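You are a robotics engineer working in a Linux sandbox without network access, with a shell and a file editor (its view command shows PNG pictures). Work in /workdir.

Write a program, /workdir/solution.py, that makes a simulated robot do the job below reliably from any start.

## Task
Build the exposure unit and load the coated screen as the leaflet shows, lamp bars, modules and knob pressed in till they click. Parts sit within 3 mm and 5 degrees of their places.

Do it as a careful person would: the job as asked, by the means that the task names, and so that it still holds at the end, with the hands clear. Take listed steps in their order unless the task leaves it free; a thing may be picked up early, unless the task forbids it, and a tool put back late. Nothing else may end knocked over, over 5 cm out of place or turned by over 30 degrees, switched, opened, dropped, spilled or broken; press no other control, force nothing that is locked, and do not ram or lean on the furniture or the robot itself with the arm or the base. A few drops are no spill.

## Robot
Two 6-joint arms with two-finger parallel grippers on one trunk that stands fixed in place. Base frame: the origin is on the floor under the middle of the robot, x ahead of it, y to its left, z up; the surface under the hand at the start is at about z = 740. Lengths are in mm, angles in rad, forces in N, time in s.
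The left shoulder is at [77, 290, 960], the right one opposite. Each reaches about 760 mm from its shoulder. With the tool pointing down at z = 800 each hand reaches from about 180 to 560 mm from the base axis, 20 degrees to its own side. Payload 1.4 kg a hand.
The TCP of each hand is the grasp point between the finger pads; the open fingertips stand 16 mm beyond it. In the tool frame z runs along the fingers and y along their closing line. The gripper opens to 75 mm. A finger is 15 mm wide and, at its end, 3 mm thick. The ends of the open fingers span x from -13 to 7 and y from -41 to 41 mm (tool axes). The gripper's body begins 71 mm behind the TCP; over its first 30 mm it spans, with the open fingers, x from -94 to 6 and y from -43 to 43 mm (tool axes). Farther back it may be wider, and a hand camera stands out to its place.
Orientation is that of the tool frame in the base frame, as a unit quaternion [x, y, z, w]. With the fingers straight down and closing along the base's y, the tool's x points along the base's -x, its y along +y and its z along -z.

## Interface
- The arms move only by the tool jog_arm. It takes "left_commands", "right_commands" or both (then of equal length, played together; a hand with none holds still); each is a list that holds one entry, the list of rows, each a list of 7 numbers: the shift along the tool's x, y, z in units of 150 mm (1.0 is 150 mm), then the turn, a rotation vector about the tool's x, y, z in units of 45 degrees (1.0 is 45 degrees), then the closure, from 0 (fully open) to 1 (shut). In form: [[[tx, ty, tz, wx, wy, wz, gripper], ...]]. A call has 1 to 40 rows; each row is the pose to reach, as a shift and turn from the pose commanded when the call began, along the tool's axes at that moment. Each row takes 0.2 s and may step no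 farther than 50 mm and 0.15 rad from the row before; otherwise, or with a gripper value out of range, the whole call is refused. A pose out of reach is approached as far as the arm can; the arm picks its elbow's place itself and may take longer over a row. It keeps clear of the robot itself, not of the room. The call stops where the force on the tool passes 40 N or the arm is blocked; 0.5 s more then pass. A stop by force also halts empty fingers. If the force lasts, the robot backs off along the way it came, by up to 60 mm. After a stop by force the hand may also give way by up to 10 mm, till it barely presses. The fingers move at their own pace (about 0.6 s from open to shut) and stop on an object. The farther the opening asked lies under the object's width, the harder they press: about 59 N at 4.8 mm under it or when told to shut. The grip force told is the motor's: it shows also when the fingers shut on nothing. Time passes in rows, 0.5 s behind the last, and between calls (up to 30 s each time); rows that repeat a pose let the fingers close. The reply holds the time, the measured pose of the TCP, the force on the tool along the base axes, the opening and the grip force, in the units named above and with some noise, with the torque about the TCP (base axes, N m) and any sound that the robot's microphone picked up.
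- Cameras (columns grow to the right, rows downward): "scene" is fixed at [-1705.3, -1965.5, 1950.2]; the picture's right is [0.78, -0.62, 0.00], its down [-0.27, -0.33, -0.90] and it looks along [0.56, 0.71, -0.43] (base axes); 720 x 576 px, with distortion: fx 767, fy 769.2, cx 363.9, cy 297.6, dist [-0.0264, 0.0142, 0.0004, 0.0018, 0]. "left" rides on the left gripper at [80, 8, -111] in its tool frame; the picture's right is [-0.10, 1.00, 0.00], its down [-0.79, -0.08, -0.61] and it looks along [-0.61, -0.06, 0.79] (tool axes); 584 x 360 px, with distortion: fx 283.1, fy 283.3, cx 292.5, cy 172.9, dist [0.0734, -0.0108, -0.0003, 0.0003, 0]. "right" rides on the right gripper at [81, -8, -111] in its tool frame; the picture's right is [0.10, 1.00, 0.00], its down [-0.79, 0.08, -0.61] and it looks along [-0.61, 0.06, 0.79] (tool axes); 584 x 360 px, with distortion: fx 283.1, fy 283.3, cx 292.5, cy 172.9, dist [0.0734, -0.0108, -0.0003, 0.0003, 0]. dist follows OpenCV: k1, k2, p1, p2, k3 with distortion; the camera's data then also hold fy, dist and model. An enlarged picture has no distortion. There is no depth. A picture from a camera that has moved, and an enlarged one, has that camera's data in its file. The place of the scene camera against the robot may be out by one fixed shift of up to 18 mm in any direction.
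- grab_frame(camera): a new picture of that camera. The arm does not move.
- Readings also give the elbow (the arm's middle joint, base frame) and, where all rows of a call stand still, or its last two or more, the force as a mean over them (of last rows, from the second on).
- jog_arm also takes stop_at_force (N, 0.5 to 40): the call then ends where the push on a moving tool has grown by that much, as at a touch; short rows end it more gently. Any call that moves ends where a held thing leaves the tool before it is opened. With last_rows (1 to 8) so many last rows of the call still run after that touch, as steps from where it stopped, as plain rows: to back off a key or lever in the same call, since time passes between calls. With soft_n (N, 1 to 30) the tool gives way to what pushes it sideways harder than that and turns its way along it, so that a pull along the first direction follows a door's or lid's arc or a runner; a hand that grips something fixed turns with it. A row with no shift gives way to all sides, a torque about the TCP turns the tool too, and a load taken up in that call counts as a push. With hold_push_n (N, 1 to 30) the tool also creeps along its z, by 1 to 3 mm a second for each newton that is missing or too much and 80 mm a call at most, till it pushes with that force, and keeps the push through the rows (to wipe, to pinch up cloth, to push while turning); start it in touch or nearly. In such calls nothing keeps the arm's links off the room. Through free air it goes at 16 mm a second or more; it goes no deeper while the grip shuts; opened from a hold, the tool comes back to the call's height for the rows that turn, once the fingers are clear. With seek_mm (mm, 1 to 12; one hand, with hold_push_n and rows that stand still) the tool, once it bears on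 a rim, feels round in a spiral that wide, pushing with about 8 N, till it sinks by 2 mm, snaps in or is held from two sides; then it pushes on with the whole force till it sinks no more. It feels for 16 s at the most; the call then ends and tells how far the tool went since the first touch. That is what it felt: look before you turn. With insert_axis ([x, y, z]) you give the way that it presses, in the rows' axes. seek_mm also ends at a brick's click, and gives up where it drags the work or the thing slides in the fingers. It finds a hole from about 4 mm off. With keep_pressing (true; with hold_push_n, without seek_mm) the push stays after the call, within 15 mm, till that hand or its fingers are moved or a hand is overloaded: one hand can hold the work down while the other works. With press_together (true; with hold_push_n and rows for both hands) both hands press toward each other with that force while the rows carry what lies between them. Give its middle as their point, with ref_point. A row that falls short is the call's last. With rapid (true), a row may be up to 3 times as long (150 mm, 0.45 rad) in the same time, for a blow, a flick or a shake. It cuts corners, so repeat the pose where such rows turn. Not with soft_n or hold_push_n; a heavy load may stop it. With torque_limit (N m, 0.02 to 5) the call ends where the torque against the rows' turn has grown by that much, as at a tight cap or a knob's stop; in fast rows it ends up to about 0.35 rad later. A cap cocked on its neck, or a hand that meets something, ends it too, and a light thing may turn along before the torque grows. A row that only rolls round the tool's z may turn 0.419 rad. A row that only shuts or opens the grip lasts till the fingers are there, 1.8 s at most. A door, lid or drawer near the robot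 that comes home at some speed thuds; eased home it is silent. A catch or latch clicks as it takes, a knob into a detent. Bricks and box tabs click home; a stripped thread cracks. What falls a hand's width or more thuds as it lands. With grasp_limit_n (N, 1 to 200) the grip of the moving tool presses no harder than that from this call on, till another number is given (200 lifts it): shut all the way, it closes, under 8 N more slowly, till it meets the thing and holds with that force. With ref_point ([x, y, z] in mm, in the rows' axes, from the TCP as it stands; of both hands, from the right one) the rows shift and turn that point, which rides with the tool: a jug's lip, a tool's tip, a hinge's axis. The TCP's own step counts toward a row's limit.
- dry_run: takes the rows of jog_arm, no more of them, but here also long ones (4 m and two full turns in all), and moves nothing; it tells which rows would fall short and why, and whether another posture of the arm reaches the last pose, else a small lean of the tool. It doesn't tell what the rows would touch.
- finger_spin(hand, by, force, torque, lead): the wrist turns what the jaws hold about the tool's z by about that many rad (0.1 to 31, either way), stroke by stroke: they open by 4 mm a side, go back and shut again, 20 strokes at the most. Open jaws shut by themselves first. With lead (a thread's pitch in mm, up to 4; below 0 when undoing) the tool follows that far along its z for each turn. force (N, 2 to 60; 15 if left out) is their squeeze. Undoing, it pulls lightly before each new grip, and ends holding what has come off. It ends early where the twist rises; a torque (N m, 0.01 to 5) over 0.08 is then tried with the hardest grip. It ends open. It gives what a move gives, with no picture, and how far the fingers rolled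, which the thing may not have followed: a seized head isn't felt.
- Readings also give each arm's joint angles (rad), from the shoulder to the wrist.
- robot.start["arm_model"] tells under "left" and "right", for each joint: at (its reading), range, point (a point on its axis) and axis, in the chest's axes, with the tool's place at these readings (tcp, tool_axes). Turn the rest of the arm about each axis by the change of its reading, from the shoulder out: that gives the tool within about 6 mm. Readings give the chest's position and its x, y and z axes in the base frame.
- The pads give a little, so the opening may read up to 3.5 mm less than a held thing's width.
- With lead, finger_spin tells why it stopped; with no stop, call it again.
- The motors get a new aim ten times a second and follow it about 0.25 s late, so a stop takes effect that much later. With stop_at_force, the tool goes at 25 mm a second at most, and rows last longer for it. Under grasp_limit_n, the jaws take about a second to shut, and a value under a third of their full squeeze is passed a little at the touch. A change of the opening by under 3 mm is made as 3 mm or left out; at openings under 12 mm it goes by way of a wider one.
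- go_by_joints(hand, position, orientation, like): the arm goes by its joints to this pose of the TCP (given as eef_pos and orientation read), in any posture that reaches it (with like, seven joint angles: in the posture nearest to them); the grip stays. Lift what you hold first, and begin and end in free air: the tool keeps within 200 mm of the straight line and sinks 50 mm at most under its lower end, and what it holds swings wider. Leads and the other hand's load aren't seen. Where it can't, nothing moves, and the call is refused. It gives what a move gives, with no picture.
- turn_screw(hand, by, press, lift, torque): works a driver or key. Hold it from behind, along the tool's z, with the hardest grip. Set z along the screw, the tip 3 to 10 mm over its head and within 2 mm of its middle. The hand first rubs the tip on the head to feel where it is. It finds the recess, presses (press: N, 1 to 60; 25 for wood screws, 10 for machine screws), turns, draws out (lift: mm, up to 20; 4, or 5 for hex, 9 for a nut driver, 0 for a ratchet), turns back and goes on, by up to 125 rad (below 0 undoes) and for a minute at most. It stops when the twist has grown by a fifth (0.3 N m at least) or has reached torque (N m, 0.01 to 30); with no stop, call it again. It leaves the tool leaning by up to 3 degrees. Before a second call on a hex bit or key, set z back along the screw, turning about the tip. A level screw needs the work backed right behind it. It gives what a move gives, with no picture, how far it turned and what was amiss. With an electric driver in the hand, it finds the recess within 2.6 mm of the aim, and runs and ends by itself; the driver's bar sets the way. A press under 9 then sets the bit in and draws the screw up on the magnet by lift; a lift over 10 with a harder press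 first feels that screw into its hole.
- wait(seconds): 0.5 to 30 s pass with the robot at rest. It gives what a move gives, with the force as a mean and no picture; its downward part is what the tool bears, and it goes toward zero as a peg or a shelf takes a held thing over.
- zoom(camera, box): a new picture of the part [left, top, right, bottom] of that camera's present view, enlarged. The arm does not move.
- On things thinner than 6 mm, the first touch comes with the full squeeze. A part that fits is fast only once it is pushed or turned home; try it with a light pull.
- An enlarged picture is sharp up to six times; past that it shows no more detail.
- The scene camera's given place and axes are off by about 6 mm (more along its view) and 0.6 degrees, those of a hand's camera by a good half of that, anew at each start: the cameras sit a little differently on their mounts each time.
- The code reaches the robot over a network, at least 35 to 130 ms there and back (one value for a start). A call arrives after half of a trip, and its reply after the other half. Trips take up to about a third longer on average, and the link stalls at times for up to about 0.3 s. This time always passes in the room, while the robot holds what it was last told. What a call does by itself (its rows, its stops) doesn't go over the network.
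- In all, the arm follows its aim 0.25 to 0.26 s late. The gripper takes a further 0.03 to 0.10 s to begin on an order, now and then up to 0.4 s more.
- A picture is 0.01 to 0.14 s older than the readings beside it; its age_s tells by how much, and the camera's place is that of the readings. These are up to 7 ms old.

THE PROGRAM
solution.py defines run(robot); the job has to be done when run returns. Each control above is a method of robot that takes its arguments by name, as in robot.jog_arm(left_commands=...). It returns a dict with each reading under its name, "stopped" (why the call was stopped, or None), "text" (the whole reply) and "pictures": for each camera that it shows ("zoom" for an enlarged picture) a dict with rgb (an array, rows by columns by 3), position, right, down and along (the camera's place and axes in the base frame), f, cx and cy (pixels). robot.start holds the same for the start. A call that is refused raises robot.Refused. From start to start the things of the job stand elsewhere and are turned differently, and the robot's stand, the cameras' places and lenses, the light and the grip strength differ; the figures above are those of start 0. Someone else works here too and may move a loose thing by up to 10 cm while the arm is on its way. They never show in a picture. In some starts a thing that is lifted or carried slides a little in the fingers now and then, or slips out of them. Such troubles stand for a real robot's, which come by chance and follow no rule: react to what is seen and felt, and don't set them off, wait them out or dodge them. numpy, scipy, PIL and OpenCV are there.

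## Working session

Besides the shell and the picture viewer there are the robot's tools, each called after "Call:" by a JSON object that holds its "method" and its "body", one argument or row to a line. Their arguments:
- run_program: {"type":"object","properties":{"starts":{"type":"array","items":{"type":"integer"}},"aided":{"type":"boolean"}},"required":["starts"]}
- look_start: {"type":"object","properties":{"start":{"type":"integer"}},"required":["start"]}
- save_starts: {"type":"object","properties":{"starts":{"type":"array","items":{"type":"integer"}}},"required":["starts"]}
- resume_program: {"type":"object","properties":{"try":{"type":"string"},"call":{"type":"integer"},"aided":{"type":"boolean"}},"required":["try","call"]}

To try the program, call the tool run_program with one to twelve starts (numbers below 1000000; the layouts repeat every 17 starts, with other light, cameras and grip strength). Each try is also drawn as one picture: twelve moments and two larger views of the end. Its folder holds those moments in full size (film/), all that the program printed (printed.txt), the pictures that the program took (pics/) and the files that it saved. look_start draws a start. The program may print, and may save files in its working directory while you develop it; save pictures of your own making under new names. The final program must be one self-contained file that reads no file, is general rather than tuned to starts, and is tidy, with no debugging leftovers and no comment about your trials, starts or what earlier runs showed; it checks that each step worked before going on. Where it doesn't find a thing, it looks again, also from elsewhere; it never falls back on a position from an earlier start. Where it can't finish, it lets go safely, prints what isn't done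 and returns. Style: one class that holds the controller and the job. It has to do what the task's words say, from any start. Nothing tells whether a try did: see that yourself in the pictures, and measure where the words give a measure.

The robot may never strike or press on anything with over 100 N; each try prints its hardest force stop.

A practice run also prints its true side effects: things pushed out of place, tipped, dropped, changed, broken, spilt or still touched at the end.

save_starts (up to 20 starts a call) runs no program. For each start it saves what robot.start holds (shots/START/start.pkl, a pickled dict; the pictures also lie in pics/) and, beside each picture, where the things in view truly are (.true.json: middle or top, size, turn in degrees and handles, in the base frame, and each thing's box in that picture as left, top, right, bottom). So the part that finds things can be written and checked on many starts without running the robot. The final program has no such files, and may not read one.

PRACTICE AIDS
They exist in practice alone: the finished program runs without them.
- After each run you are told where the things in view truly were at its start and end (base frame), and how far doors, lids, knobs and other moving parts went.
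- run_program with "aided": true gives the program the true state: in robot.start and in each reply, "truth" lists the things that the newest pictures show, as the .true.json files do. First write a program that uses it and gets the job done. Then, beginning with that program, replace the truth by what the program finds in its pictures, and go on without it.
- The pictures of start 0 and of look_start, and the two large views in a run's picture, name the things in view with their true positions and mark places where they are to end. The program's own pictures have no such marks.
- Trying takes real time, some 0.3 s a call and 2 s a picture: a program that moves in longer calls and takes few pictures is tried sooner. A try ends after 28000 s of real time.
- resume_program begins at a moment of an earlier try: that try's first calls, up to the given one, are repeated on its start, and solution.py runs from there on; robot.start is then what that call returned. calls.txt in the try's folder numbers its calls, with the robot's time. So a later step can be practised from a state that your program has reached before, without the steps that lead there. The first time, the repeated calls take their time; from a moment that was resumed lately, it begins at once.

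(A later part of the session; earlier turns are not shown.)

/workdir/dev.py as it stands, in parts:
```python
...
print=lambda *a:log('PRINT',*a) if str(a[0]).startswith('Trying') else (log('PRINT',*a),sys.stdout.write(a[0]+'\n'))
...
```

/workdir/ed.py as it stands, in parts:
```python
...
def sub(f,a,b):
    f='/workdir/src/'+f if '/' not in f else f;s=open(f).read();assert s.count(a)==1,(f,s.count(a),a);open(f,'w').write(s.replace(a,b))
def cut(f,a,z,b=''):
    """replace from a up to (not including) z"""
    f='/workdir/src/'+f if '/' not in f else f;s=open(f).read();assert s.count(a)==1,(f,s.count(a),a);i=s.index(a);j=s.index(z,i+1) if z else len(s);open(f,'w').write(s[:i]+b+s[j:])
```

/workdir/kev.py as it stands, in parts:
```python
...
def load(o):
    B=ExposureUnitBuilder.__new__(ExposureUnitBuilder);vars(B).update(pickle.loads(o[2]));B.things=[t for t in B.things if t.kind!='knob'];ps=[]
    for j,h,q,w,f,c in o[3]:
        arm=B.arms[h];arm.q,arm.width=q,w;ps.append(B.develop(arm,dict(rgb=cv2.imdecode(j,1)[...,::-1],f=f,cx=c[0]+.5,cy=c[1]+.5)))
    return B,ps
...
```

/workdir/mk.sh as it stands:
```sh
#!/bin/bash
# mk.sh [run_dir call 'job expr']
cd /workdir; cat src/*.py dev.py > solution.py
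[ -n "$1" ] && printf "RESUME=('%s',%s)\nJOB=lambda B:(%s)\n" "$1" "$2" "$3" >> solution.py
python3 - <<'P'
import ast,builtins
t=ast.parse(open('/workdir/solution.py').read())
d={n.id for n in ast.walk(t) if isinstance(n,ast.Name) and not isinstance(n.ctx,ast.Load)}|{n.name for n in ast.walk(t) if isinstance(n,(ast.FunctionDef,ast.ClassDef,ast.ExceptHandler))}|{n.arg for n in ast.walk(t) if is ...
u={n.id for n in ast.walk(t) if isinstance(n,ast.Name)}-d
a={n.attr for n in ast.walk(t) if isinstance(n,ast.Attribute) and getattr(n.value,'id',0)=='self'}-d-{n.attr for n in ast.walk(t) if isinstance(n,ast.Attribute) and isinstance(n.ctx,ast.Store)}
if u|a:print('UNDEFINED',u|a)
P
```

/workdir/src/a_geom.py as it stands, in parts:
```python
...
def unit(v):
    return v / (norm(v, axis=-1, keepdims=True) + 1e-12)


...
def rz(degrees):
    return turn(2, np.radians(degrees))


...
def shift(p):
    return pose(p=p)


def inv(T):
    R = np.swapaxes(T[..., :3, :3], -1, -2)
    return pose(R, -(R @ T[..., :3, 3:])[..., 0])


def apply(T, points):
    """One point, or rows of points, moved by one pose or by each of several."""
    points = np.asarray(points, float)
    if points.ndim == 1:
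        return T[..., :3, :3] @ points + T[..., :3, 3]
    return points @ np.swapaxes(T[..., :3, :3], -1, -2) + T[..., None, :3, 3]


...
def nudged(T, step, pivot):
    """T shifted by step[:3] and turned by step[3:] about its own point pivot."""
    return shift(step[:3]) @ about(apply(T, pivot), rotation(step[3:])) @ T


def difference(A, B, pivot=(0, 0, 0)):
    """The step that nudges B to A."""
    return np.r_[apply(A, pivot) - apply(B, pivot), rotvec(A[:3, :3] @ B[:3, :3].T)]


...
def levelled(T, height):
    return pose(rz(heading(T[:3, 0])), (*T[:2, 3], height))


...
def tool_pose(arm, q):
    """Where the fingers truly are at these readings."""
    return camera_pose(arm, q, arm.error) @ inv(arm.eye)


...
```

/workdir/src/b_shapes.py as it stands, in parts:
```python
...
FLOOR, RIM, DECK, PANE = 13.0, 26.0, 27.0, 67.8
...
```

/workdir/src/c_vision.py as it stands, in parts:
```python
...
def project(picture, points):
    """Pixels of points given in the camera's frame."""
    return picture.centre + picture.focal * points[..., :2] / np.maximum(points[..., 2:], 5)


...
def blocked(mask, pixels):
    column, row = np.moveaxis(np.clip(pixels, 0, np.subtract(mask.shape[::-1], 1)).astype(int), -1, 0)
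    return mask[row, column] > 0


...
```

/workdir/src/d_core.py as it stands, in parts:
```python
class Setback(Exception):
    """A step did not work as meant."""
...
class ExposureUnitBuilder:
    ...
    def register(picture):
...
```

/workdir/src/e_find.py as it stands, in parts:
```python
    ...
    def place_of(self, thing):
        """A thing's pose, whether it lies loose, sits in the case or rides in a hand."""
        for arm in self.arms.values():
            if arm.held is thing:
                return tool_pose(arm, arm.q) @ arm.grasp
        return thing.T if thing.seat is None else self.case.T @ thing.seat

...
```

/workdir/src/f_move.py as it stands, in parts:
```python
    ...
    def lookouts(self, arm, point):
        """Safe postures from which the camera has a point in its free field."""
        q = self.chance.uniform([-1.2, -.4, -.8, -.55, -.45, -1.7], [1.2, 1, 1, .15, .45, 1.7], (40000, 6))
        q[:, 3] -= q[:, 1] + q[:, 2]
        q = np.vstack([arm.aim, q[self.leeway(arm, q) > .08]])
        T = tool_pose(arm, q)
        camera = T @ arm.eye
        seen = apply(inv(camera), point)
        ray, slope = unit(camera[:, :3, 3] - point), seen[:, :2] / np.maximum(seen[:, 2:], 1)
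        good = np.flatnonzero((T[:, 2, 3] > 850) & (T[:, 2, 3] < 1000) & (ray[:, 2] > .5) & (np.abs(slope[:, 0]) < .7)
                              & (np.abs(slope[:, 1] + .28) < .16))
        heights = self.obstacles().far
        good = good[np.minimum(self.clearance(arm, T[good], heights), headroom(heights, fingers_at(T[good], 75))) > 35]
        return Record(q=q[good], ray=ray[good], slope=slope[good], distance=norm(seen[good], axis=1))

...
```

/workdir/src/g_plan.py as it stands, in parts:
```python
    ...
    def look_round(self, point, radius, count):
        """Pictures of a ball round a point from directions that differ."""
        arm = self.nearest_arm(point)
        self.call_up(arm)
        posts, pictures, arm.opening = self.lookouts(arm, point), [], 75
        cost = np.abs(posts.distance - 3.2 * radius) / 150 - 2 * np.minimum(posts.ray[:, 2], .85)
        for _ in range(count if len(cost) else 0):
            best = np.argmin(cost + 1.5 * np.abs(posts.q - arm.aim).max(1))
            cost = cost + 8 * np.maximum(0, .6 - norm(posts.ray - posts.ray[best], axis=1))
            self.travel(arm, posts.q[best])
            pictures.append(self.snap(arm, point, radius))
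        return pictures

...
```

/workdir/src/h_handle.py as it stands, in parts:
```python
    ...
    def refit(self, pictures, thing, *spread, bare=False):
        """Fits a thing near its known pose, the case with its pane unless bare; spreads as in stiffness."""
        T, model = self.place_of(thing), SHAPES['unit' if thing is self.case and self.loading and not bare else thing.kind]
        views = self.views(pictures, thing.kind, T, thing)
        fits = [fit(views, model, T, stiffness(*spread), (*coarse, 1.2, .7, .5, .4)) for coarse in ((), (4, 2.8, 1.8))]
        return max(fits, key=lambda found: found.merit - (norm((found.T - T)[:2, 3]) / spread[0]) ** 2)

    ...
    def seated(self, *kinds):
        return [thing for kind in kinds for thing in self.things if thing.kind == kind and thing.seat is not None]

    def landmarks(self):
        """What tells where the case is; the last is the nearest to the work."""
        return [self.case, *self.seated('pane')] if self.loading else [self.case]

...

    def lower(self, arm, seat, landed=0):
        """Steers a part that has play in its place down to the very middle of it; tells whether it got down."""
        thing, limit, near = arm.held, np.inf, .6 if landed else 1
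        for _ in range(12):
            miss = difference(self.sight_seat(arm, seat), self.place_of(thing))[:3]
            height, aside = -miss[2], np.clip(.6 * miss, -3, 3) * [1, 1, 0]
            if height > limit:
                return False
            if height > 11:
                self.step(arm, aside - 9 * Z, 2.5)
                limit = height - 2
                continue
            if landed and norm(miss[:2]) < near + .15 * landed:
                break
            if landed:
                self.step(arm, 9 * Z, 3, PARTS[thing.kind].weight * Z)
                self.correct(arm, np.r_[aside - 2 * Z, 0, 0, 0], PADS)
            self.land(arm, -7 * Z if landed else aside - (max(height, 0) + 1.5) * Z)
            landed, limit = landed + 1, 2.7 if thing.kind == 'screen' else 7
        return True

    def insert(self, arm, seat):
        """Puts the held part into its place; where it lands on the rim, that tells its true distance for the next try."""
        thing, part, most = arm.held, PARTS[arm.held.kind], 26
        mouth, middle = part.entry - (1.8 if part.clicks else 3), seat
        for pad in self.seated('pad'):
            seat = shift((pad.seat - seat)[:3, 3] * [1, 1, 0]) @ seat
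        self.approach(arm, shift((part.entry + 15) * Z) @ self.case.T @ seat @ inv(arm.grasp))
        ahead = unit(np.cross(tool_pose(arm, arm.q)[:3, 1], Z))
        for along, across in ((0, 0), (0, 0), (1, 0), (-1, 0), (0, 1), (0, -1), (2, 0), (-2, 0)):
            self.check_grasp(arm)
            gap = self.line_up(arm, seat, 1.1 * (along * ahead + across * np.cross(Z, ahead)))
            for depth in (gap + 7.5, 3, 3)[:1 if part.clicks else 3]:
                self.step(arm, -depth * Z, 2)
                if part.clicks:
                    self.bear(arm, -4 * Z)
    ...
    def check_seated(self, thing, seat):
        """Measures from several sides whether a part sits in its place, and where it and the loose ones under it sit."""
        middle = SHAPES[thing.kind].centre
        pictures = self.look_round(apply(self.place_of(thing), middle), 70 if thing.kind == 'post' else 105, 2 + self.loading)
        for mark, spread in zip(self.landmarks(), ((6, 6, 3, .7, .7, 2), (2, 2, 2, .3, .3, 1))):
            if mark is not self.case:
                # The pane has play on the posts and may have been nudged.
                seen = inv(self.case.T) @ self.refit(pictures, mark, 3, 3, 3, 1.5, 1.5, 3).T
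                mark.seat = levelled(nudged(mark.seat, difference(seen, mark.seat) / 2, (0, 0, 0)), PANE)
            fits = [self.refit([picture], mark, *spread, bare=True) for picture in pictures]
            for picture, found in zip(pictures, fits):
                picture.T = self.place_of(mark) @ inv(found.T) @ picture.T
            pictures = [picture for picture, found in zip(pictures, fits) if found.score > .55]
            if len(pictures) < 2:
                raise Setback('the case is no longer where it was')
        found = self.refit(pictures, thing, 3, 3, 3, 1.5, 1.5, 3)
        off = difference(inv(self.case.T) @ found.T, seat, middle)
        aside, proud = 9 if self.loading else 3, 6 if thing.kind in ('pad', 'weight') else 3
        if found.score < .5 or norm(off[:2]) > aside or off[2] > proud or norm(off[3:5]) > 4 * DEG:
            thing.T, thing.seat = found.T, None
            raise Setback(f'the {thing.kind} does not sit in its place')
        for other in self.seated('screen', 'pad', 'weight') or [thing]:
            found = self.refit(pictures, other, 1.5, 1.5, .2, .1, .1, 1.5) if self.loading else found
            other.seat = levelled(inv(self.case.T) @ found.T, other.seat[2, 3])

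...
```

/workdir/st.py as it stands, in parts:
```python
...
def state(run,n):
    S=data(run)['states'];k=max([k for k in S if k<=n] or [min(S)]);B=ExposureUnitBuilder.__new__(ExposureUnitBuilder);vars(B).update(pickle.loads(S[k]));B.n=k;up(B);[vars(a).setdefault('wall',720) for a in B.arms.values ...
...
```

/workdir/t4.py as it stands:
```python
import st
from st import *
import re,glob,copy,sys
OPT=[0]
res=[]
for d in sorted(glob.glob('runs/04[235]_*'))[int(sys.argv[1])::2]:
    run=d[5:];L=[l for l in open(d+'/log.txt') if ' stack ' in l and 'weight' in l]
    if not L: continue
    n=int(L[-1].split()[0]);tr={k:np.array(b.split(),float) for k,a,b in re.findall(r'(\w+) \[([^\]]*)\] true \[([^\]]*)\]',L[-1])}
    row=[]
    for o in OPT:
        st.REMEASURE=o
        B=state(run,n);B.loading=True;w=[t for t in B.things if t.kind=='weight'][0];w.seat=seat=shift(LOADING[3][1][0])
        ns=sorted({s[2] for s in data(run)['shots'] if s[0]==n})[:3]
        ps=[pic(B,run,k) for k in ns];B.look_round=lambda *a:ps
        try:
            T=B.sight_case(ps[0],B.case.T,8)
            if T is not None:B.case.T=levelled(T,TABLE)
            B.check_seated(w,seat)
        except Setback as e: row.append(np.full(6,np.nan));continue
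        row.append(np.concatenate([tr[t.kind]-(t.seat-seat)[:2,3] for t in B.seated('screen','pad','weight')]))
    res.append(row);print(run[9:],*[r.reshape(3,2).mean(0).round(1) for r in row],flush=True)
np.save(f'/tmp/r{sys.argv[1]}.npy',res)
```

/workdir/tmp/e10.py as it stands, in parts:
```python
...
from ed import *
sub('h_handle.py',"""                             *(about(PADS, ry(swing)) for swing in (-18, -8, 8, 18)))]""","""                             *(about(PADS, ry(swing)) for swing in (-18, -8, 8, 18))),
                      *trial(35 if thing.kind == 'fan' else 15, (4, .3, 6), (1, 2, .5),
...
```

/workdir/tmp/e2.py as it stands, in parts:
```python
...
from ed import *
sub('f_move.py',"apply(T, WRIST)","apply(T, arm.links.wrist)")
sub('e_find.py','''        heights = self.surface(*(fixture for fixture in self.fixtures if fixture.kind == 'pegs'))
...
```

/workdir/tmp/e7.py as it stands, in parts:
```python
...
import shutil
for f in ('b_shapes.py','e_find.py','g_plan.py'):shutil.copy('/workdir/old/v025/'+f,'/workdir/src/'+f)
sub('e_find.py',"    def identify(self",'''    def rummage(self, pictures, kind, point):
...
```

View /workdir/m.png

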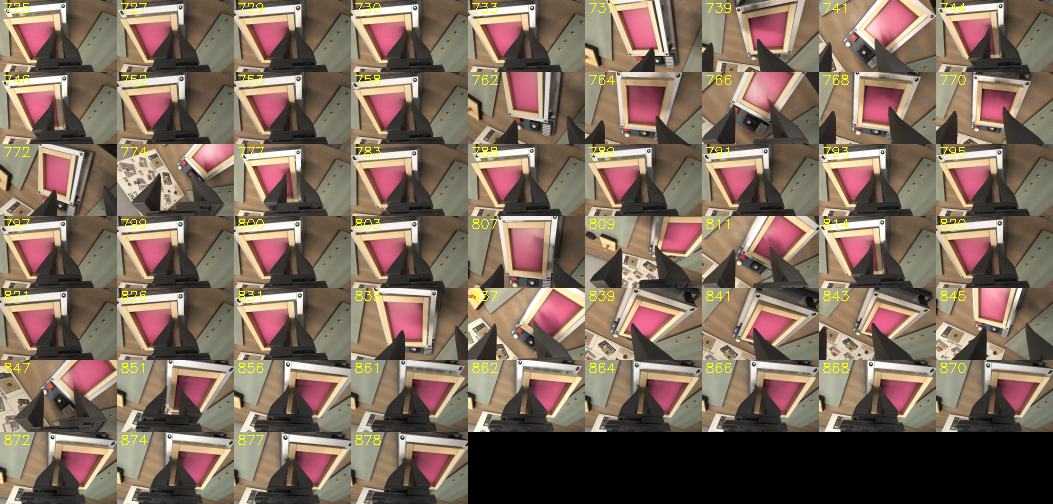

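```bash
cd /workdir && python3 - <<'P'
from ed import *
sub('f_move.py',"return Record(q=q[good], ray=ray[good], slope=slope[good], distance=norm(seen[good], axis=1))",
 "return Record(q=q[good], camera=camera[good], ray=ray[good], slope=slope[good], distance=norm(seen[good], axis=1))")
sub('g_plan.py','''"""Pictures of a ball round a point from directions that differ."""''','''"""Pictures that show as much as can be of a circle round a point, from directions that differ."""''')
sub('g_plan.py',"""        cost = np.abs(posts.distance - 3.2 * radius) / 150 - 2 * np.minimum(posts.ray[:, 2], .85)
""","""        field = self.register(Record(**vars(arm.lens), arm=arm, q=arm.q, width=75, image=np.zeros(arm.lens.size[::-1])))
        circle = apply(inv(posts.camera), point + radius * rz(np.arange(0, 360, 15)) @ X)
        cost = (np.abs(posts.distance - 3.2 * radius) / 150 - 2 * np.minimum(posts.ray[:, 2], .85)
                + radius / 8 * blocked(field.mask, project(field, circle)).mean(1))
""")
cut('h_handle.py',"        for mark, spread in zip(self.landmarks(), ((6, 6, 3, .7, .7, 2)","        found = self.refit(pictures, thing, 3, 3, 3, 1.5, 1.5, 3)",
"""        for mark, spread in zip(self.landmarks(), ((6, 6, 3, .7, .7, 2), (3, 3, 3, .7, .7, 1.5))):
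            fits = [self.refit([picture], mark, *spread) for picture in pictures]
            for picture, found in zip(pictures, fits):
                picture.T = self.place_of(mark) @ inv(found.T) @ picture.T
            pictures = [picture for picture, found in zip(pictures, fits) if found.score > .55]
            if len(pictures) < 2:
                raise Setback('the case is no longer where it was')
        for pane in self.landmarks()[1:]:
            # The pane has play on the posts and may have been nudged.
            before = self.place_of(pane)
            seen = inv(self.refit(pictures, self.case, 2, 2, .05, .01, .01, 1, bare=True).T) @ before
            pane.seat = levelled(nudged(pane.seat, .7 * difference(seen, pane.seat), (0, 0, 0)), PANE)
            for picture in pictures:
                picture.T = self.place_of(pane) @ inv(before) @ picture.T
""")
sub('h_handle.py','''    def lower(self, arm, seat, landed=0):
''','''    def within_play(self, kind, seat, play):
        """A seat, brought this near to the middle of the seated part under it and turned with that."""
        base = self.seated(kind)[0].seat
        x, y, z = (inv(base) @ seat)[:3, 3]
        return base @ shift((*np.clip([x, y], -play, play), z))

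    def lower(self, arm, seat, landed=0):
''')
sub('h_handle.py',"""        thing, limit, near = arm.held, np.inf, .6 if landed else 1
""","""        thing, limit, near = arm.held, np.inf, .6 if landed else 1
        if thing.kind == 'screen':
            seat = self.within_play('pane', seat, 1.2)
""")
sub('h_handle.py',"""        for pad in self.seated('pad'):
            seat = shift((pad.seat - seat)[:3, 3] * [1, 1, 0]) @ seat
""","""        if self.loading:
            below, play = {'screen': ('pane', .4), 'pad': ('screen', 1), 'weight': ('pad', 0)}[thing.kind]
            seat = self.within_play(below, seat, play)
""")
P
sed -i 's/for pane in self.landmarks()\[1:\]:/for glass in self.landmarks()[1:]:/; s/before = self.place_of(pane)/before = self.place_of(glass)/; s/pane.seat = levelled(nudged(pane.seat, .7 \* difference(seen, pane.seat)/glass.seat = levelled(nudged(glass.seat, .7 * difference(seen, glass.seat)/; s/picture.T = self.place_of(pane) @ inv(before)/picture.T = self.place_of(glass) @ inv(before)/' src/h_handle.py
./mk.sh; grep -n "def check_seated" -A30 src/h_handle.py | sed -n 10,24p
export OMP_NUM_THREADS=1; python3 t4.py 0 >/tmp/a0 2>&1 & python3 t4.py 1 >/tmp/a1 2>&1; wait; tail -2 /tmp/a0; python3 -c "
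import numpy as np
r=np.concatenate([np.load('/tmp/r%d.npy'%k) for k in(0,1)]).reshape(-1,3,2);print(np.nanmean(r,0),np.sqrt(np.nanmean(r**2,0)),np.nanmax(np.linalg.norm(r,axis=2)),np.isnan(r).sum())"
cat > t10.py <<'P'
from st import *
for run in ('045_start218','045_start220'):
  B=state(run,5000);B.call_up=lambda a:0
  def tr(arm,q):arm.q=arm.aim=q
  B.travel=tr
  B.snap=lambda arm,p,r:(lambda s,T:np.r_[s[:2]/s[2],norm(s),unit(T[:3,3]-p)])(apply(inv(tool_pose(arm,arm.q)@arm.eye),p),tool_pose(arm,arm.q)@arm.eye)
  for p,r in((apply(B.case.T,(-40,0,100)),105),(np.array([400,-300,760.]),45),(np.array([680,-400,760.]),50),(np.array([600,450,760.]),140)):print(p,r);print(np.array(B.look_round(p,r,3)))
P
python3 t10.py
```

```text
255-            if len(pictures) < 2:
256-                raise Setback('the case is no longer where it was')
257-        for glass in self.landmarks()[1:]:
258-            # The pane has play on the posts and may have been nudged.
259-            before = self.place_of(glass)
260-            seen = inv(self.refit(pictures, self.case, 2, 2, .05, .01, .01, 1, bare=True).T) @ before
261-            glass.seat = levelled(nudged(glass.seat, .7 * difference(seen, glass.seat), (0, 0, 0)), PANE)
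262-            for picture in pictures:
263-                picture.T = self.place_of(glass) @ inv(before) @ picture.T
264-        found = self.refit(pictures, thing, 3, 3, 3, 1.5, 1.5, 3)
265-        off = difference(inv(self.case.T) @ found.T, seat, middle)
266-        aside, proud = 9 if self.loading else 3, 6 if thing.kind in ('pad', 'weight') else 3
267-        if found.score < .5 or norm(off[:2]) > aside or off[2] > proud or norm(off[3:5]) > 4 * DEG:
268-            thing.T, thing.seat = found.T, None
269-            raise Setback(f'the {thing.kind} does not sit in its place')
230 [-0.3  1.5]
235 [-0.3  0.5]
[[-0.29056977  0.13814807]
 [-0.28327463  0.02065044]
 [-0.27228435  0.04468587]] [[0.58205178 0.77521462]
 [0.52187504 0.83673192]
 [0.47342763 0.71598538]] 2.332127581883228 0
[471.13  51.09 840.  ] 105
[[ -0.11  -0.2  317.62  -0.55  -0.24   0.8 ]
 [ -0.26  -0.2  355.44  -0.68   0.36   0.64]
 [ -0.16  -0.24 338.33  -0.27   0.67   0.7 ]]
[ 400. -300.  760.] 45
[[ -0.19  -0.31 223.16  -0.42  -0.28   0.86]
 [ -0.63  -0.21 249.57  -0.64   0.26   0.72]
 [ -0.1   -0.33 229.39  -0.14   0.51   0.85]]
[ 680. -400.  760.] 50
[[  0.01  -0.29 267.29  -0.49   0.18   0.85]
 [ -0.19  -0.3  277.73  -0.24   0.63   0.74]
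 [  0.15  -0.2  346.84  -0.75   0.41   0.52]]
[600. 450. 760.] 140
[[  0.1   -0.21 471.94  -0.7   -0.31   0.64]
 [  0.21  -0.21 457.95  -0.67   0.31   0.68]
 [  0.37  -0.23 446.04  -0.79   0.3    0.54]]
[510.96  48.29 840.  ] 105
[[ -0.11  -0.16 321.72  -0.61  -0.42   0.67]
 [ -0.19  -0.16 332.49  -0.66   0.17   0.74]
 [ -0.33  -0.26 411.49  -0.5    0.7    0.51]]
[ 400. -300.  760.] 45
[[  0.11  -0.35 240.81  -0.42  -0.16   0.89]
 [ -0.55  -0.32 281.45  -0.32   0.44   0.84]
 [ -0.56  -0.33 226.61   0.24   0.25   0.94]]
[ 680. -400.  760.] 50
[[  0.23  -0.34 255.83  -0.71   0.03   0.7 ]
 [ -0.23  -0.21 278.27  -0.28   0.52   0.81]
 [  0.12  -0.14 321.75  -0.72   0.47   0.5 ]]
[600. 450. 760.] 140
[[ -0.23  -0.28 439.65  -0.81   0.     0.59]
 [  0.06  -0.24 443.42  -0.54  -0.48   0.7 ]
 [  0.11  -0.24 437.71  -0.26  -0.74   0.62]]
```

```bash
cd /workdir && sed -i 's|/ 150 - 2 \* np.minimum(posts.ray\[:, 2\], .85)|/ 150 - radius / 20 * np.minimum(posts.ray[:, 2], .85)|' src/g_plan.py && python3 t10.py | awk '{printf "%s%s", $NF, (NR%4==0)?"\n":" "}' && ./mk.sh
```

```text
105 ] 0.64] ]]
45 0.86] 0.72] 0.85]]
50 0.85] 0.74] 0.52]]
140 0.73] 0.68] 0.78]]
105 ] 0.67] 0.51]]
45 0.89] 0.84] 0.94]]
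50 ] 0.81] ]]
140 0.61] 0.69] 0.94]]
```

Call:
{"method": "run_program", "body": {
  "starts": [312,313,314,315,316,318,319,321,322,323,327,328],
  "aided": true
}}

```text
start 312: the program ran to its end; ended at 1499 s after 934 calls; force stops 0; side effects: none; picture: runs/047_start312/film.png
truly, at the start (base frame, mm): exposure unit case middle [531.0, -1.0, 759.0], turned -90.0 degrees; corner post middle [561.0, 147.0, 770.0], turned -128.0 degrees; corner post middle [311.0, 226.0, 771.0], turned -44.0 degrees; corner post middle [310.0, 342.0, 771.0], turned 170.0 degrees; corner post middle [517.0, 146.0, 770.0], turned -13.0 degrees; framed glass pane middle [590.0, 295.0, 755.0], turned -90.0 degrees; coated screen middle [405.0, 330.0, 758.0], turned -90.0 degrees; pressure pad middle [614.0, -263.0, 780.0], turned -94.0 degrees; ring weight middle [592.0, -413.0, 760.0], turned -150.0 degrees; lamp bar middle [332.0, -176.0, 757.0], turned 118.0 degrees; lamp bar middle [482.0, -280.0, 757.0], turned 74.0 degrees; lamp bar middle [534.0, -271.0, 757.0], turned -103.0 degrees; lamp bar middle [407.0, -282.0, 757.0], turned -98.0 degrees; lamp driver middle [526.0, -388.0, 764.0], turned -94.0 degrees; cooling fan middle [466.0, -402.0, 758.0], turned 93.0 degrees; switch module middle [361.0, -406.0, 760.0], turned 112.0 degrees
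truly, at the end (base frame, mm): exposure unit case middle [504.0, 8.0, 759.0], turned -90.0 degrees; corner post middle [574.0, -39.0, 783.0], turned 146.0 degrees; corner post middle [575.0, 133.0, 783.0], turned -135.0 degrees; corner post middle [433.0, 134.0, 783.0], turned 168.0 degrees; corner post middle [432.0, -38.0, 783.0], turned 114.0 degrees; framed glass pane middle [505.0, 47.0, 813.0], turned -90.0 degrees; coated screen middle [505.0, 48.0, 819.0], turned 89.0 degrees; pressure pad middle [504.0, 47.0, 843.0], turned -90.0 degrees; ring weight middle [504.0, 48.0, 845.0], turned 134.0 degrees; lamp bar middle [450.0, 48.0, 760.0], turned 90.0 degrees; lamp bar middle [522.0, 48.0, 760.0], turned 90.0 degrees; lamp bar middle [558.0, 47.0, 760.0], turned -90.0 degrees; lamp bar middle [486.0, 48.0, 760.0], turned -90.0 degrees; lamp driver middle [571.0, -93.0, 781.0], turned -90.0 degrees; cooling fan middle [515.0, -92.0, 775.0], turned -90.0 degrees; timer knob middle [441.0, -114.0, 776.0], turned 16.0 degrees
The unit is built and the screen is loaded.

start 313: the program ran to its end; ended at 1695 s after 987 calls; force stops 0; side effects: none; picture: runs/047_start313/film.png
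truly, at the start (base frame, mm): exposure unit case middle [512.0, 195.0, 759.0], turned -89.0 degrees; corner post middle [441.0, 435.0, 780.0], turned -135.0 degrees; corner post middle [413.0, 383.0, 771.0], turned -3.0 degrees; corner post middle [315.0, 558.0, 771.0], turned 59.0 degrees; corner post middle [350.0, 387.0, 771.0], turned 136.0 degrees; framed glass pane middle [615.0, 583.0, 755.0], turned 81.0 degrees; coated screen middle [412.0, 574.0, 758.0], turned -91.0 degrees; pressure pad middle [615.0, -58.0, 780.0], turned -74.0 degrees; ring weight middle [691.0, -196.0, 757.0], turned 65.0 degrees; lamp bar middle [535.0, -40.0, 757.0], turned -90.0 degrees; lamp bar middle [491.0, -40.0, 757.0], turned -90.0 degrees; lamp bar middle [447.0, -40.0, 757.0], turned -90.0 degrees; lamp bar middle [354.0, 25.0, 757.0], turned 118.0 degrees; lamp driver middle [543.0, -191.0, 764.0], turned 28.0 degrees; cooling fan middle [368.0, -81.0, 758.0], turned 44.0 degrees; switch module middle [328.0, -182.0, 760.0], turned 133.0 degrees
truly, at the end (base frame, mm): exposure unit case middle [491.0, 192.0, 759.0], turned -88.0 degrees; corner post middle [416.0, 316.0, 783.0], turned -125.0 degrees; corner post middle [421.0, 144.0, 783.0], turned -105.0 degrees; corner post middle [558.0, 320.0, 783.0], turned -10.0 degrees; corner post middle [563.0, 148.0, 783.0], turned 7.0 degrees; framed glass pane middle [491.0, 233.0, 813.0], turned 91.0 degrees; coated screen middle [491.0, 233.0, 819.0], turned -88.0 degrees; pressure pad middle [490.0, 233.0, 843.0], turned 92.0 degrees; ring weight middle [491.0, 233.0, 845.0], turned -79.0 degrees; lamp bar middle [508.0, 232.0, 760.0], turned -88.0 degrees; lamp bar middle [472.0, 231.0, 760.0], turned 92.0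 degrees; lamp bar middle [436.0, 231.0, 760.0], turned -88.0 degrees; lamp bar middle [544.0, 233.0, 760.0], turned 92.0 degrees; lamp driver middle [562.0, 94.0, 781.0], turned -89.0 degrees; cooling fan middle [506.0, 92.0, 775.0], turned -88.0 degrees; switch module middle [431.0, 108.0, 778.0], turned 92.0 degrees
The unit is built and the screen is loaded.

start 314: the program ran to its end; ended at 1549 s after 942 calls; force stops 0; side effects: none; picture: runs/047_start314/film.png
truly, at the start (base frame, mm): exposure unit case middle [500.0, 50.0, 759.0], turned -90.0 degrees; corner post middle [349.0, 205.0, 771.0], turned 64.0 degrees; corner post middle [386.0, 268.0, 780.0], turned -143.0 degrees; corner post middle [461.0, 211.0, 771.0], turned 88.0 degrees; corner post middle [563.0, 290.0, 780.0], turned 106.0 degrees; framed glass pane middle [606.0, 419.0, 755.0], turned -15.0 degrees; coated screen middle [397.0, 435.0, 758.0], turned 72.0 degrees; pressure pad middle [621.0, -219.0, 780.0], turned -93.0 degrees; ring weight middle [387.0, -366.0, 760.0], turned -171.0 degrees; lamp bar middle [537.0, -215.0, 757.0], turned -93.0 degrees; lamp bar middle [493.0, -213.0, 757.0], turned -93.0 degrees; lamp bar middle [449.0, -211.0, 757.0], turned -93.0 degrees; lamp bar middle [341.0, -194.0, 757.0], turned -89.0 degrees; lamp driver middle [401.0, -240.0, 764.0], turned -103.0 degrees; cooling fan middle [662.0, -371.0, 758.0], turned -147.0 degrees; switch module middle [517.0, -350.0, 760.0], turned -155.0 degrees
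truly, at the end (base frame, mm): exposure unit case middle [473.0, 58.0, 759.0], turned -89.0 degrees; corner post middle [398.0, 182.0, 783.0], turned -164.0 degrees; corner post middle [403.0, 10.0, 783.0], turned -108.0 degrees; corner post middle [540.0, 185.0, 783.0], turned -92.0 degrees; corner post middle [544.0, 13.0, 783.0], turned -77.0 degrees; framed glass pane middle [472.0, 97.0, 813.0], turned -88.0 degrees; coated screen middle [472.0, 98.0, 819.0], turned -88.0 degrees; pressure pad middle [471.0, 98.0, 843.0], turned -88.0 degrees; ring weight middle [471.0, 99.0, 845.0], turned 112.0 degrees; lamp bar middle [490.0, 98.0, 760.0], turned -89.0 degrees; lamp bar middle [526.0, 99.0, 760.0], turned -88.0 degrees; lamp bar middle [454.0, 97.0, 760.0], turned -89.0 degrees; lamp bar middle [418.0, 96.0, 760.0], turned -89.0 degrees; lamp driver middle [543.0, -41.0, 781.0], turned -88.0 degrees; cooling fan middle [487.0, -42.0, 775.0], turned -179.0 degrees; switch module middle [413.0, -26.0, 778.0], turned 2.0 degrees
The unit is built and the screen is loaded.

start 315: the program ran to its end; ended at 1981 s after 1209 calls; force stops 0; side effects: none; picture: runs/047_start315/film.png
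truly, at the start (base frame, mm): exposure unit case middle [509.0, 236.0, 759.0], turned 0.0 degrees; corner post middle [634.0, 416.0, 780.0], turned 71.0 degrees; corner post middle [594.0, 378.0, 780.0], turned -70.0 degrees; corner post middle [334.0, 266.0, 771.0], turned -17.0 degrees; corner post middle [409.0, 344.0, 767.0], turned -125.0 degrees; framed glass pane middle [617.0, 578.0, 755.0], turned -41.0 degrees; coated screen middle [378.0, 532.0, 758.0], turned -116.0 degrees; pressure pad middle [617.0, -51.0, 780.0], turned -89.0 degrees; ring weight middle [622.0, -223.0, 760.0], turned 101.0 degrees; lamp bar middle [532.0, -54.0, 757.0], turned -89.0 degrees; lamp bar middle [490.0, -65.0, 757.0], turned 85.0 degrees; lamp bar middle [444.0, -56.0, 757.0], turned -89.0 degrees; lamp bar middle [400.0, -57.0, 757.0], turned -89.0 degrees; lamp driver middle [460.0, -166.0, 764.0], turned 147.0 degrees; cooling fan middle [330.0, -22.0, 758.0], turned 13.0 degrees; switch module middle [443.0, -231.0, 760.0], turned 138.0 degrees
truly, at the end (base frame, mm): exposure unit case middle [491.0, 240.0, 759.0], turned 0.0 degrees; corner post middle [537.0, 311.0, 783.0], turned -91.0 degrees; corner post middle [537.0, 168.0, 783.0], turned 106.0 degrees; corner post middle [365.0, 170.0, 783.0], turned 5.0 degrees; corner post middle [366.0, 311.0, 783.0], turned -13.0 degrees; framed glass pane middle [452.0, 239.0, 813.0], turned 0.0 degrees; coated screen middle [451.0, 240.0, 819.0], turned -180.0 degrees; pressure pad middle [452.0, 238.0, 843.0], turned -180.0 degrees; ring weight middle [452.0, 239.0, 845.0], turned -175.0 degrees; lamp bar middle [452.0, 294.0, 760.0], turned 0.0 degrees; lamp bar middle [451.0, 258.0, 760.0], turned -1.0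 degrees; lamp bar middle [451.0, 222.0, 760.0], turned 0.0 degrees; lamp bar middle [451.0, 186.0, 760.0], turned 0.0 degrees; lamp driver middle [592.0, 307.0, 781.0], turned -180.0 degrees; cooling fan middle [591.0, 251.0, 775.0], turned -90.0 degrees; switch module middle [573.0, 177.0, 778.0], turned -91.0 degrees
The unit is built and the screen is loaded.

start 316: the program ran to its end; ended at 1705 s after 1045 calls; force stops 0; side effects: none; picture: runs/047_start316/film.png
truly, at the start (base frame, mm): exposure unit case middle [477.0, 25.0, 759.0], turned 0.0 degrees; corner post middle [345.0, 280.0, 780.0], turned -109.0 degrees; corner post middle [279.0, 182.0, 748.0], turned -1.0 degrees; framed glass pane middle [567.0, 406.0, 755.0], turned 149.0 degrees; coated screen middle [355.0, 380.0, 758.0], turned -90.0 degrees; pressure pad middle [576.0, -204.0, 780.0], turned -90.0 degrees; ring weight middle [554.0, -314.0, 760.0], turned 1.0 degrees; lamp bar middle [491.0, -205.0, 757.0], turned -90.0 degrees; lamp bar middle [443.0, -176.0, 757.0], turned -77.0 degrees; lamp bar middle [403.0, -205.0, 757.0], turned -90.0 degrees; lamp bar middle [359.0, -205.0, 757.0], turned -90.0 degrees; lamp driver middle [289.0, -352.0, 764.0], turned -104.0 degrees; cooling fan middle [577.0, -382.0, 758.0], turned 52.0 degrees; switch module middle [616.0, -291.0, 760.0], turned -74.0 degrees; timer knob middle [392.0, -381.0, 758.0], turned 133.0 degrees; red peg middle [320.0, -450.0, 748.0], turned -20.0 degrees
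truly, at the end (base frame, mm): exposure unit case middle [453.0, 24.0, 759.0], turned 0.0 degrees; corner post middle [326.0, 94.0, 783.0], turned 141.0 degrees; corner post middle [499.0, -47.0, 783.0], turned 163.0 degrees; corner post middle [327.0, -47.0, 783.0], turned 146.0 degrees; framed glass pane middle [414.0, 23.0, 813.0], turned -180.0 degrees; coated screen middle [413.0, 23.0, 819.0], turned 0.0 degrees; pressure pad middle [412.0, 24.0, 843.0], turned 0.0 degrees; ring weight middle [412.0, 24.0, 845.0], turned -113.0 degrees; lamp bar middle [412.0, 78.0, 760.0], turned 0.0 degrees; lamp bar middle [413.0, -30.0, 760.0], turned 1.0 degrees; lamp bar middle [413.0, 6.0, 760.0], turned -179.0 degrees; lamp bar middle [413.0, 42.0, 760.0], turned 1.0 degrees; lamp driver middle [552.0, 92.0, 781.0], turned -179.0 degrees; cooling fan middle [553.0, 36.0, 775.0], turned 1.0 degrees; switch module middle [535.0, -38.0, 778.0], turned -1.0 degrees; timer knob middle [575.0, -38.0, 776.0], turned 106.0 degrees
The unit is built and the screen is loaded.

start 318: the program ran to its end; ended at 1229 s after 729 calls; force stops 0; side effects: none; picture: runs/047_start318/film.png
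truly, at the start (base frame, mm): exposure unit case middle [356.0, -1.0, 759.0], turned -100.0 degrees; corner post middle [266.0, 345.0, 771.0], turned -157.0 degrees; corner post middle [421.0, 192.0, 780.0], turned 3.0 degrees; corner post middle [262.0, 278.0, 771.0], turned -123.0 degrees; corner post middle [326.0, 208.0, 780.0], turned -120.0 degrees; framed glass pane middle [548.0, 351.0, 755.0], turned 62.0 degrees; coated screen middle [355.0, 330.0, 758.0], turned -90.0 degrees; pressure pad middle [570.0, -240.0, 780.0], turned -90.0 degrees; ring weight middle [571.0, -409.0, 760.0], turned -159.0 degrees; lamp bar middle [314.0, -287.0, 757.0], turned -92.0 degrees; lamp bar middle [441.0, -240.0, 757.0], turned -90.0 degrees; lamp bar middle [397.0, -240.0, 757.0], turned -90.0 degrees; lamp bar middle [353.0, -240.0, 757.0], turned -90.0 degrees; lamp driver middle [417.0, -434.0, 761.0], turned -44.0 degrees; cooling fan middle [390.0, -354.0, 758.0], turned 90.0 degrees; switch module middle [286.0, -388.0, 760.0], turned 5.0 degrees
truly, at the end (base frame, mm): exposure unit case middle [356.0, -1.0, 759.0], turned -100.0 degrees; corner post middle [278.0, -34.0, 783.0], turned 143.0 degrees; corner post middle [308.0, 136.0, 783.0], turned 24.0 degrees; corner post middle [448.0, 111.0, 783.0], turned -177.0 degrees; corner post middle [418.0, -58.0, 783.0], turned 176.0 degrees; framed glass pane middle [363.0, 38.0, 813.0], turned -100.0 degrees; coated screen middle [363.0, 39.0, 819.0], turned 80.0 degrees; pressure pad middle [363.0, 39.0, 843.0], turned 80.0 degrees; ring weight middle [364.0, 38.0, 845.0], turned -103.0 degrees; lamp bar middle [381.0, 35.0, 760.0], turned -100.0 degrees; lamp bar middle [345.0, 41.0, 760.0], turned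 -100.0 degrees; lamp bar middle [416.0, 29.0, 760.0], turned -100.0 degrees; lamp bar middle [310.0, 48.0, 760.0], turned -100.0 degrees; lamp driver middle [406.0, -111.0, 781.0], turned 80.0 degrees; cooling fan middle [350.0, -102.0, 775.0], turned 80.0 degrees; switch module middle [281.0, -71.0, 778.0], turned -10.0 degrees
The unit is built and the screen is loaded.

start 319: the program ran to its end; ended at 1590 s after 969 calls; force stops 0; side effects: none; picture: runs/047_start319/film.png
truly, at the start (base frame, mm): exposure unit case middle [425.0, 42.0, 759.0], turned 20.0 degrees; corner post middle [345.0, 178.0, 748.0], turned -4.0 degrees; corner post middle [593.0, 216.0, 780.0], turned -119.0 degrees; corner post middle [493.0, 210.0, 780.0], turned -88.0 degrees; corner post middle [393.0, 322.0, 780.0], turned -15.0 degrees; framed glass pane middle [584.0, 410.0, 755.0], turned -141.0 degrees; coated screen middle [352.0, 463.0, 758.0], turned 179.0 degrees; pressure pad middle [626.0, -263.0, 779.0], turned 175.0 degrees; ring weight middle [610.0, -378.0, 758.0], turned 168.0 degrees; lamp bar middle [528.0, -236.0, 757.0], turned -83.0 degrees; lamp bar middle [437.0, -201.0, 757.0], turned -96.0 degrees; lamp bar middle [393.0, -196.0, 757.0], turned -96.0 degrees; lamp bar middle [414.0, -320.0, 757.0], turned -178.0 degrees; lamp driver middle [306.0, -316.0, 764.0], turned -115.0 degrees; cooling fan middle [403.0, -373.0, 758.0], turned 167.0 degrees; switch module middle [339.0, -401.0, 752.0], turned -16.0 degrees
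truly, at the end (base frame, mm): exposure unit case middle [426.0, 42.0, 759.0], turned 20.0 degrees; corner post middle [493.0, -9.0, 783.0], turned -10.0 degrees; corner post middle [283.0, 65.0, 783.0], turned -157.0 degrees; corner post middle [332.0, -69.0, 783.0], turned -72.0 degrees; framed glass pane middle [388.0, 28.0, 813.0], turned -160.0 degrees; coated screen middle [388.0, 27.0, 819.0], turned -160.0 degrees; pressure pad middle [388.0, 28.0, 843.0], turned -160.0 degrees; ring weight middle [389.0, 28.0, 845.0], turned -122.0 degrees; lamp bar middle [369.0, 78.0, 760.0], turned -160.0 degrees; lamp driver middle [496.0, 140.0, 781.0], turned 21.0 degrees; cooling fan middle [515.0, 88.0, 775.0], turned -70.0 degrees; switch module middle [524.0, 12.0, 778.0], turned -69.0 degrees; timer knob middle [562.0, 26.0, 776.0], turned 80.0 degrees; red peg middle [323.0, -450.0, 748.0], turned -20.0 degrees; red peg middle [321.0, -530.0, 748.0], turned 6.0 degrees; red peg middle [320.0, -606.0, 748.0], turned -8.0 degrees
The unit is built and the screen is loaded.

start 321: the program ran to its end; ended at 3461 s after 1982 calls; force stops 0; side effects: none; picture: runs/047_start321/film.png
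truly, at the start (base frame, mm): exposure unit case middle [488.0, 47.0, 759.0], turned 90.0 degrees; corner post middle [319.0, 213.0, 771.0], turned 151.0 degrees; corner post middle [525.0, 238.0, 780.0], turned -114.0 degrees; corner post middle [491.0, 288.0, 780.0], turned -56.0 degrees; corner post middle [425.0, 294.0, 780.0], turned -31.0 degrees; framed glass pane middle [582.0, 428.0, 755.0], turned 132.0 degrees; coated screen middle [353.0, 408.0, 758.0], turned -94.0 degrees; pressure pad middle [567.0, -191.0, 780.0], turned -87.0 degrees; ring weight middle [637.0, -306.0, 758.0], turned -31.0 degrees; lamp bar middle [482.0, -195.0, 757.0], turned -87.0 degrees; lamp bar middle [420.0, -220.0, 757.0], turned 54.0 degrees; lamp bar middle [301.0, -139.0, 757.0], turned 110.0 degrees; lamp bar middle [350.0, -201.0, 757.0], turned -87.0 degrees; lamp driver middle [508.0, -297.0, 764.0], turned 22.0 degrees; cooling fan middle [388.0, -308.0, 758.0], turned -168.0 degrees; switch module middle [293.0, -321.0, 760.0], turned -96.0 degrees
truly, at the end (base frame, mm): exposure unit case middle [356.0, 44.0, 759.0], turned 90.0 degrees; corner post middle [285.0, 91.0, 783.0], turned 82.0 degrees; corner post middle [285.0, -81.0, 783.0], turned -9.0 degrees; corner post middle [491.0, 288.0, 780.0], turned -56.0 degrees; corner post middle [428.0, 90.0, 783.0], turned -69.0 degrees; framed glass pane middle [582.0, 428.0, 755.0], turned 132.0 degrees; coated screen middle [353.0, 408.0, 758.0], turned -94.0 degrees; pressure pad middle [567.0, -191.0, 780.0], turned -87.0 degrees; ring weight middle [637.0, -306.0, 758.0], turned -31.0 degrees; lamp bar middle [374.0, 4.0, 760.0], turned 90.0 degrees; lamp bar middle [302.0, 4.0, 760.0], turned 90.0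 degrees; lamp bar middle [410.0, 4.0, 760.0], turned 90.0 degrees; lamp bar middle [338.0, 4.0, 760.0], turned -90.0 degrees; lamp driver middle [289.0, 144.0, 781.0], turned 90.0 degrees; cooling fan middle [345.0, 144.0, 775.0], turned 90.0 degrees; switch module middle [419.0, 126.0, 778.0], turned 1.0 degrees
Giving up.
Not in place: 1 x post, 1 x pane, 1 x screen, 1 x pad, 1 x weight

start 322: the program ran to its end; ended at 1444 s after 898 calls; force stops 0; side effects: none; picture: runs/047_start322/film.png
truly, at the start (base frame, mm): exposure unit case middle [542.0, 5.0, 759.0], turned -86.0 degrees; corner post middle [500.0, 268.0, 780.0], turned 70.0 degrees; corner post middle [419.0, 209.0, 780.0], turned -71.0 degrees; corner post middle [488.0, 229.0, 780.0], turned -56.0 degrees; corner post middle [542.0, 285.0, 780.0], turned 87.0 degrees; framed glass pane middle [615.0, 401.0, 755.0], turned -11.0 degrees; coated screen middle [398.0, 394.0, 758.0], turned 166.0 degrees; pressure pad middle [605.0, -235.0, 780.0], turned -89.0 degrees; ring weight middle [449.0, -384.0, 760.0], turned -53.0 degrees; lamp bar middle [520.0, -237.0, 757.0], turned -89.0 degrees; lamp bar middle [476.0, -238.0, 757.0], turned -89.0 degrees; lamp bar middle [432.0, -238.0, 757.0], turned -89.0 degrees; lamp bar middle [333.0, -210.0, 757.0], turned -130.0 degrees; lamp driver middle [561.0, -345.0, 764.0], turned 44.0 degrees; cooling fan middle [684.0, -422.0, 753.0], turned -49.0 degrees; switch module middle [579.0, -439.0, 752.0], turned 169.0 degrees
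truly, at the end (base frame, mm): exposure unit case middle [510.0, 8.0, 759.0], turned -84.0 degrees; corner post middle [585.0, -30.0, 783.0], turned 62.0 degrees; corner post middle [444.0, -45.0, 783.0], turned 129.0 degrees; corner post middle [567.0, 141.0, 783.0], turned 63.0 degrees; corner post middle [426.0, 126.0, 783.0], turned 146.0 degrees; framed glass pane middle [507.0, 47.0, 813.0], turned -84.0 degrees; coated screen middle [506.0, 48.0, 819.0], turned 96.0 degrees; pressure pad middle [507.0, 48.0, 843.0], turned -84.0 degrees; ring weight middle [506.0, 49.0, 845.0], turned -161.0 degrees; lamp bar middle [560.0, 54.0, 760.0], turned -84.0 degrees; lamp bar middle [488.0, 46.0, 760.0], turned 96.0 degrees; lamp bar middle [452.0, 42.0, 760.0], turned -84.0 degrees; lamp bar middle [524.0, 50.0, 760.0], turned -84.0 degrees; lamp driver middle [588.0, -84.0, 781.0], turned 96.0 degrees; cooling fan middle [533.0, -90.0, 775.0], turned 6.0 degrees; switch module middle [457.0, -80.0, 778.0], turned 6.0 degrees
The unit is built and the screen is loaded.

start 323: the program ran to its end; ended at 1563 s after 944 calls; force stops 0; side effects: none; picture: runs/047_start323/film.png
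truly, at the start (base frame, mm): exposure unit case middle [464.0, 43.0, 759.0], turned -92.0 degrees; corner post middle [509.0, 194.0, 767.0], turned 175.0 degrees; corner post middle [381.0, 253.0, 780.0], turned -90.0 degrees; corner post middle [298.0, 181.0, 748.0], turned -171.0 degrees; corner post middle [290.0, 234.0, 780.0], turned -90.0 degrees; framed glass pane middle [592.0, 409.0, 755.0], turned -39.0 degrees; coated screen middle [349.0, 394.0, 758.0], turned -135.0 degrees; pressure pad middle [570.0, -190.0, 780.0], turned -90.0 degrees; ring weight middle [418.0, -314.0, 760.0], turned -16.0 degrees; lamp bar middle [485.0, -190.0, 757.0], turned -90.0 degrees; lamp bar middle [441.0, -190.0, 757.0], turned -90.0 degrees; lamp bar middle [397.0, -190.0, 757.0], turned -90.0 degrees; lamp bar middle [302.0, -247.0, 757.0], turned 179.0 degrees; lamp driver middle [637.0, -384.0, 758.0], turned -149.0 degrees; cooling fan middle [266.0, -359.0, 756.0], turned -161.0 degrees; switch module middle [520.0, -347.0, 760.0], turned -56.0 degrees
truly, at the end (base frame, mm): exposure unit case middle [432.0, 48.0, 759.0], turned -91.0 degrees; corner post middle [362.0, 175.0, 783.0], turned -139.0 degrees; corner post middle [504.0, 174.0, 783.0], turned -12.0 degrees; corner post middle [502.0, 1.0, 783.0], turned -34.0 degrees; corner post middle [361.0, 3.0, 783.0], turned -103.0 degrees; framed glass pane middle [433.0, 89.0, 813.0], turned -90.0 degrees; coated screen middle [432.0, 88.0, 819.0], turned 90.0 degrees; pressure pad middle [432.0, 88.0, 843.0], turned 90.0 degrees; ring weight middle [432.0, 89.0, 845.0], turned 36.0 degrees; lamp bar middle [414.0, 88.0, 760.0], turned -91.0 degrees; lamp bar middle [486.0, 87.0, 760.0], turned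 -90.0 degrees; lamp bar middle [450.0, 88.0, 760.0], turned -91.0 degrees; lamp bar middle [378.0, 89.0, 760.0], turned -91.0 degrees; lamp driver middle [499.0, -53.0, 781.0], turned 89.0 degrees; switch module middle [369.0, -33.0, 778.0], turned -1.0 degrees; timer knob middle [369.0, -73.0, 776.0], turned -33.0 degrees
The unit is built and the screen is loaded.

start 327: the program ran to its end; ended at 2016 s after 1363 calls; force stops 0; side effects: none; picture: runs/047_start327/film.png
truly, at the start (base frame, mm): exposure unit case middle [450.0, 50.0, 759.0], turned -90.0 degrees; corner post middle [486.0, 290.0, 780.0], turned -39.0 degrees; corner post middle [302.0, 214.0, 771.0], turned 21.0 degrees; corner post middle [558.0, 318.0, 780.0], turned 60.0 degrees; corner post middle [393.0, 247.0, 780.0], turned -155.0 degrees; framed glass pane middle [570.0, 450.0, 755.0], turned 83.0 degrees; coated screen middle [333.0, 453.0, 758.0], turned 101.0 degrees; pressure pad middle [577.0, -174.0, 780.0], turned 83.0 degrees; ring weight middle [533.0, -330.0, 760.0], turned 11.0 degrees; lamp bar middle [479.0, -192.0, 757.0], turned -90.0 degrees; lamp bar middle [435.0, -192.0, 757.0], turned -90.0 degrees; lamp bar middle [391.0, -193.0, 757.0], turned -90.0 degrees; lamp bar middle [310.0, -154.0, 757.0], turned -180.0 degrees; lamp driver middle [311.0, -382.0, 762.0], turned -49.0 degrees; cooling fan middle [430.0, -385.0, 755.0], turned 68.0 degrees; switch module middle [368.0, -286.0, 760.0], turned 35.0 degrees
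truly, at the end (base frame, mm): exposure unit case middle [422.0, 56.0, 759.0], turned -89.0 degrees; corner post middle [352.0, 9.0, 783.0], turned 125.0 degrees; corner post middle [350.0, 181.0, 783.0], turned -137.0 degrees; corner post middle [492.0, 183.0, 783.0], turned 148.0 degrees; corner post middle [494.0, 11.0, 783.0], turned -4.0 degrees; framed glass pane middle [422.0, 97.0, 813.0], turned 91.0 degrees; coated screen middle [422.0, 97.0, 819.0], turned -89.0 degrees; pressure pad middle [422.0, 96.0, 843.0], turned 91.0 degrees; ring weight middle [421.0, 96.0, 845.0], turned -165.0 degrees; lamp bar middle [476.0, 96.0, 760.0], turned -89.0 degrees; lamp bar middle [404.0, 96.0, 760.0], turned -89.0 degrees; lamp bar middle [440.0, 96.0, 760.0], turned -89.0 degrees; lamp bar middle [368.0, 95.0, 760.0], turned -89.0 degrees; lamp driver middle [492.0, -43.0, 781.0], turned 91.0 degrees; cooling fan middle [436.0, -44.0, 775.0], turned -89.0 degrees; switch module middle [361.0, -27.0, 778.0], turned 91.0 degrees
The unit is built and the screen is loaded.

start 328: the program ran to its end; ended at 2091 s after 1193 calls; force stops 0; side effects: none; picture: runs/047_start328/film.png
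truly, at the start (base frame, mm): exposure unit case middle [530.0, 210.0, 759.0], turned -89.0 degrees; corner post middle [546.0, 413.0, 780.0], turned -19.0 degrees; corner post middle [670.0, 360.0, 771.0], turned 53.0 degrees; corner post middle [385.0, 362.0, 771.0], turned -106.0 degrees; corner post middle [454.0, 469.0, 780.0], turned 171.0 degrees; framed glass pane middle [650.0, 562.0, 755.0], turned -172.0 degrees; coated screen middle [377.0, 588.0, 758.0], turned -109.0 degrees; pressure pad middle [617.0, -39.0, 780.0], turned -92.0 degrees; ring weight middle [644.0, -224.0, 759.0], turned 135.0 degrees; lamp bar middle [297.0, -177.0, 747.0], turned -88.0 degrees; lamp bar middle [513.0, -14.0, 757.0], turned 62.0 degrees; lamp bar middle [444.0, -31.0, 757.0], turned -92.0 degrees; lamp bar middle [340.0, -10.0, 757.0], turned -144.0 degrees; lamp driver middle [674.0, -151.0, 763.0], turned 8.0 degrees; cooling fan middle [407.0, -218.0, 756.0], turned -78.0 degrees; switch module middle [560.0, -160.0, 760.0], turned -21.0 degrees
truly, at the end (base frame, mm): exposure unit case middle [507.0, 210.0, 759.0], turned -89.0 degrees; corner post middle [434.0, 335.0, 783.0], turned -20.0 degrees; corner post middle [578.0, 165.0, 783.0], turned -17.0 degrees; corner post middle [576.0, 337.0, 783.0], turned -10.0 degrees; corner post middle [436.0, 163.0, 783.0], turned 172.0 degrees; framed glass pane middle [507.0, 251.0, 813.0], turned -89.0 degrees; coated screen middle [506.0, 251.0, 819.0], turned 92.0 degrees; pressure pad middle [506.0, 249.0, 843.0], turned 93.0 degrees; ring weight middle [505.0, 250.0, 845.0], turned -49.0 degrees; lamp bar middle [560.0, 251.0, 760.0], turned 91.0 degrees; lamp bar middle [488.0, 250.0, 760.0], turned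 -89.0 degrees; lamp bar middle [452.0, 249.0, 760.0], turned 91.0 degrees; lamp driver middle [576.0, 111.0, 781.0], turned -90.0 degrees; cooling fan middle [520.0, 110.0, 775.0], turned 91.0 degrees; switch module middle [446.0, 127.0, 778.0], turned 91.0 degrees; timer knob middle [446.0, 87.0, 776.0], turned -119.0 degrees
The unit is built and the screen is loaded.
```

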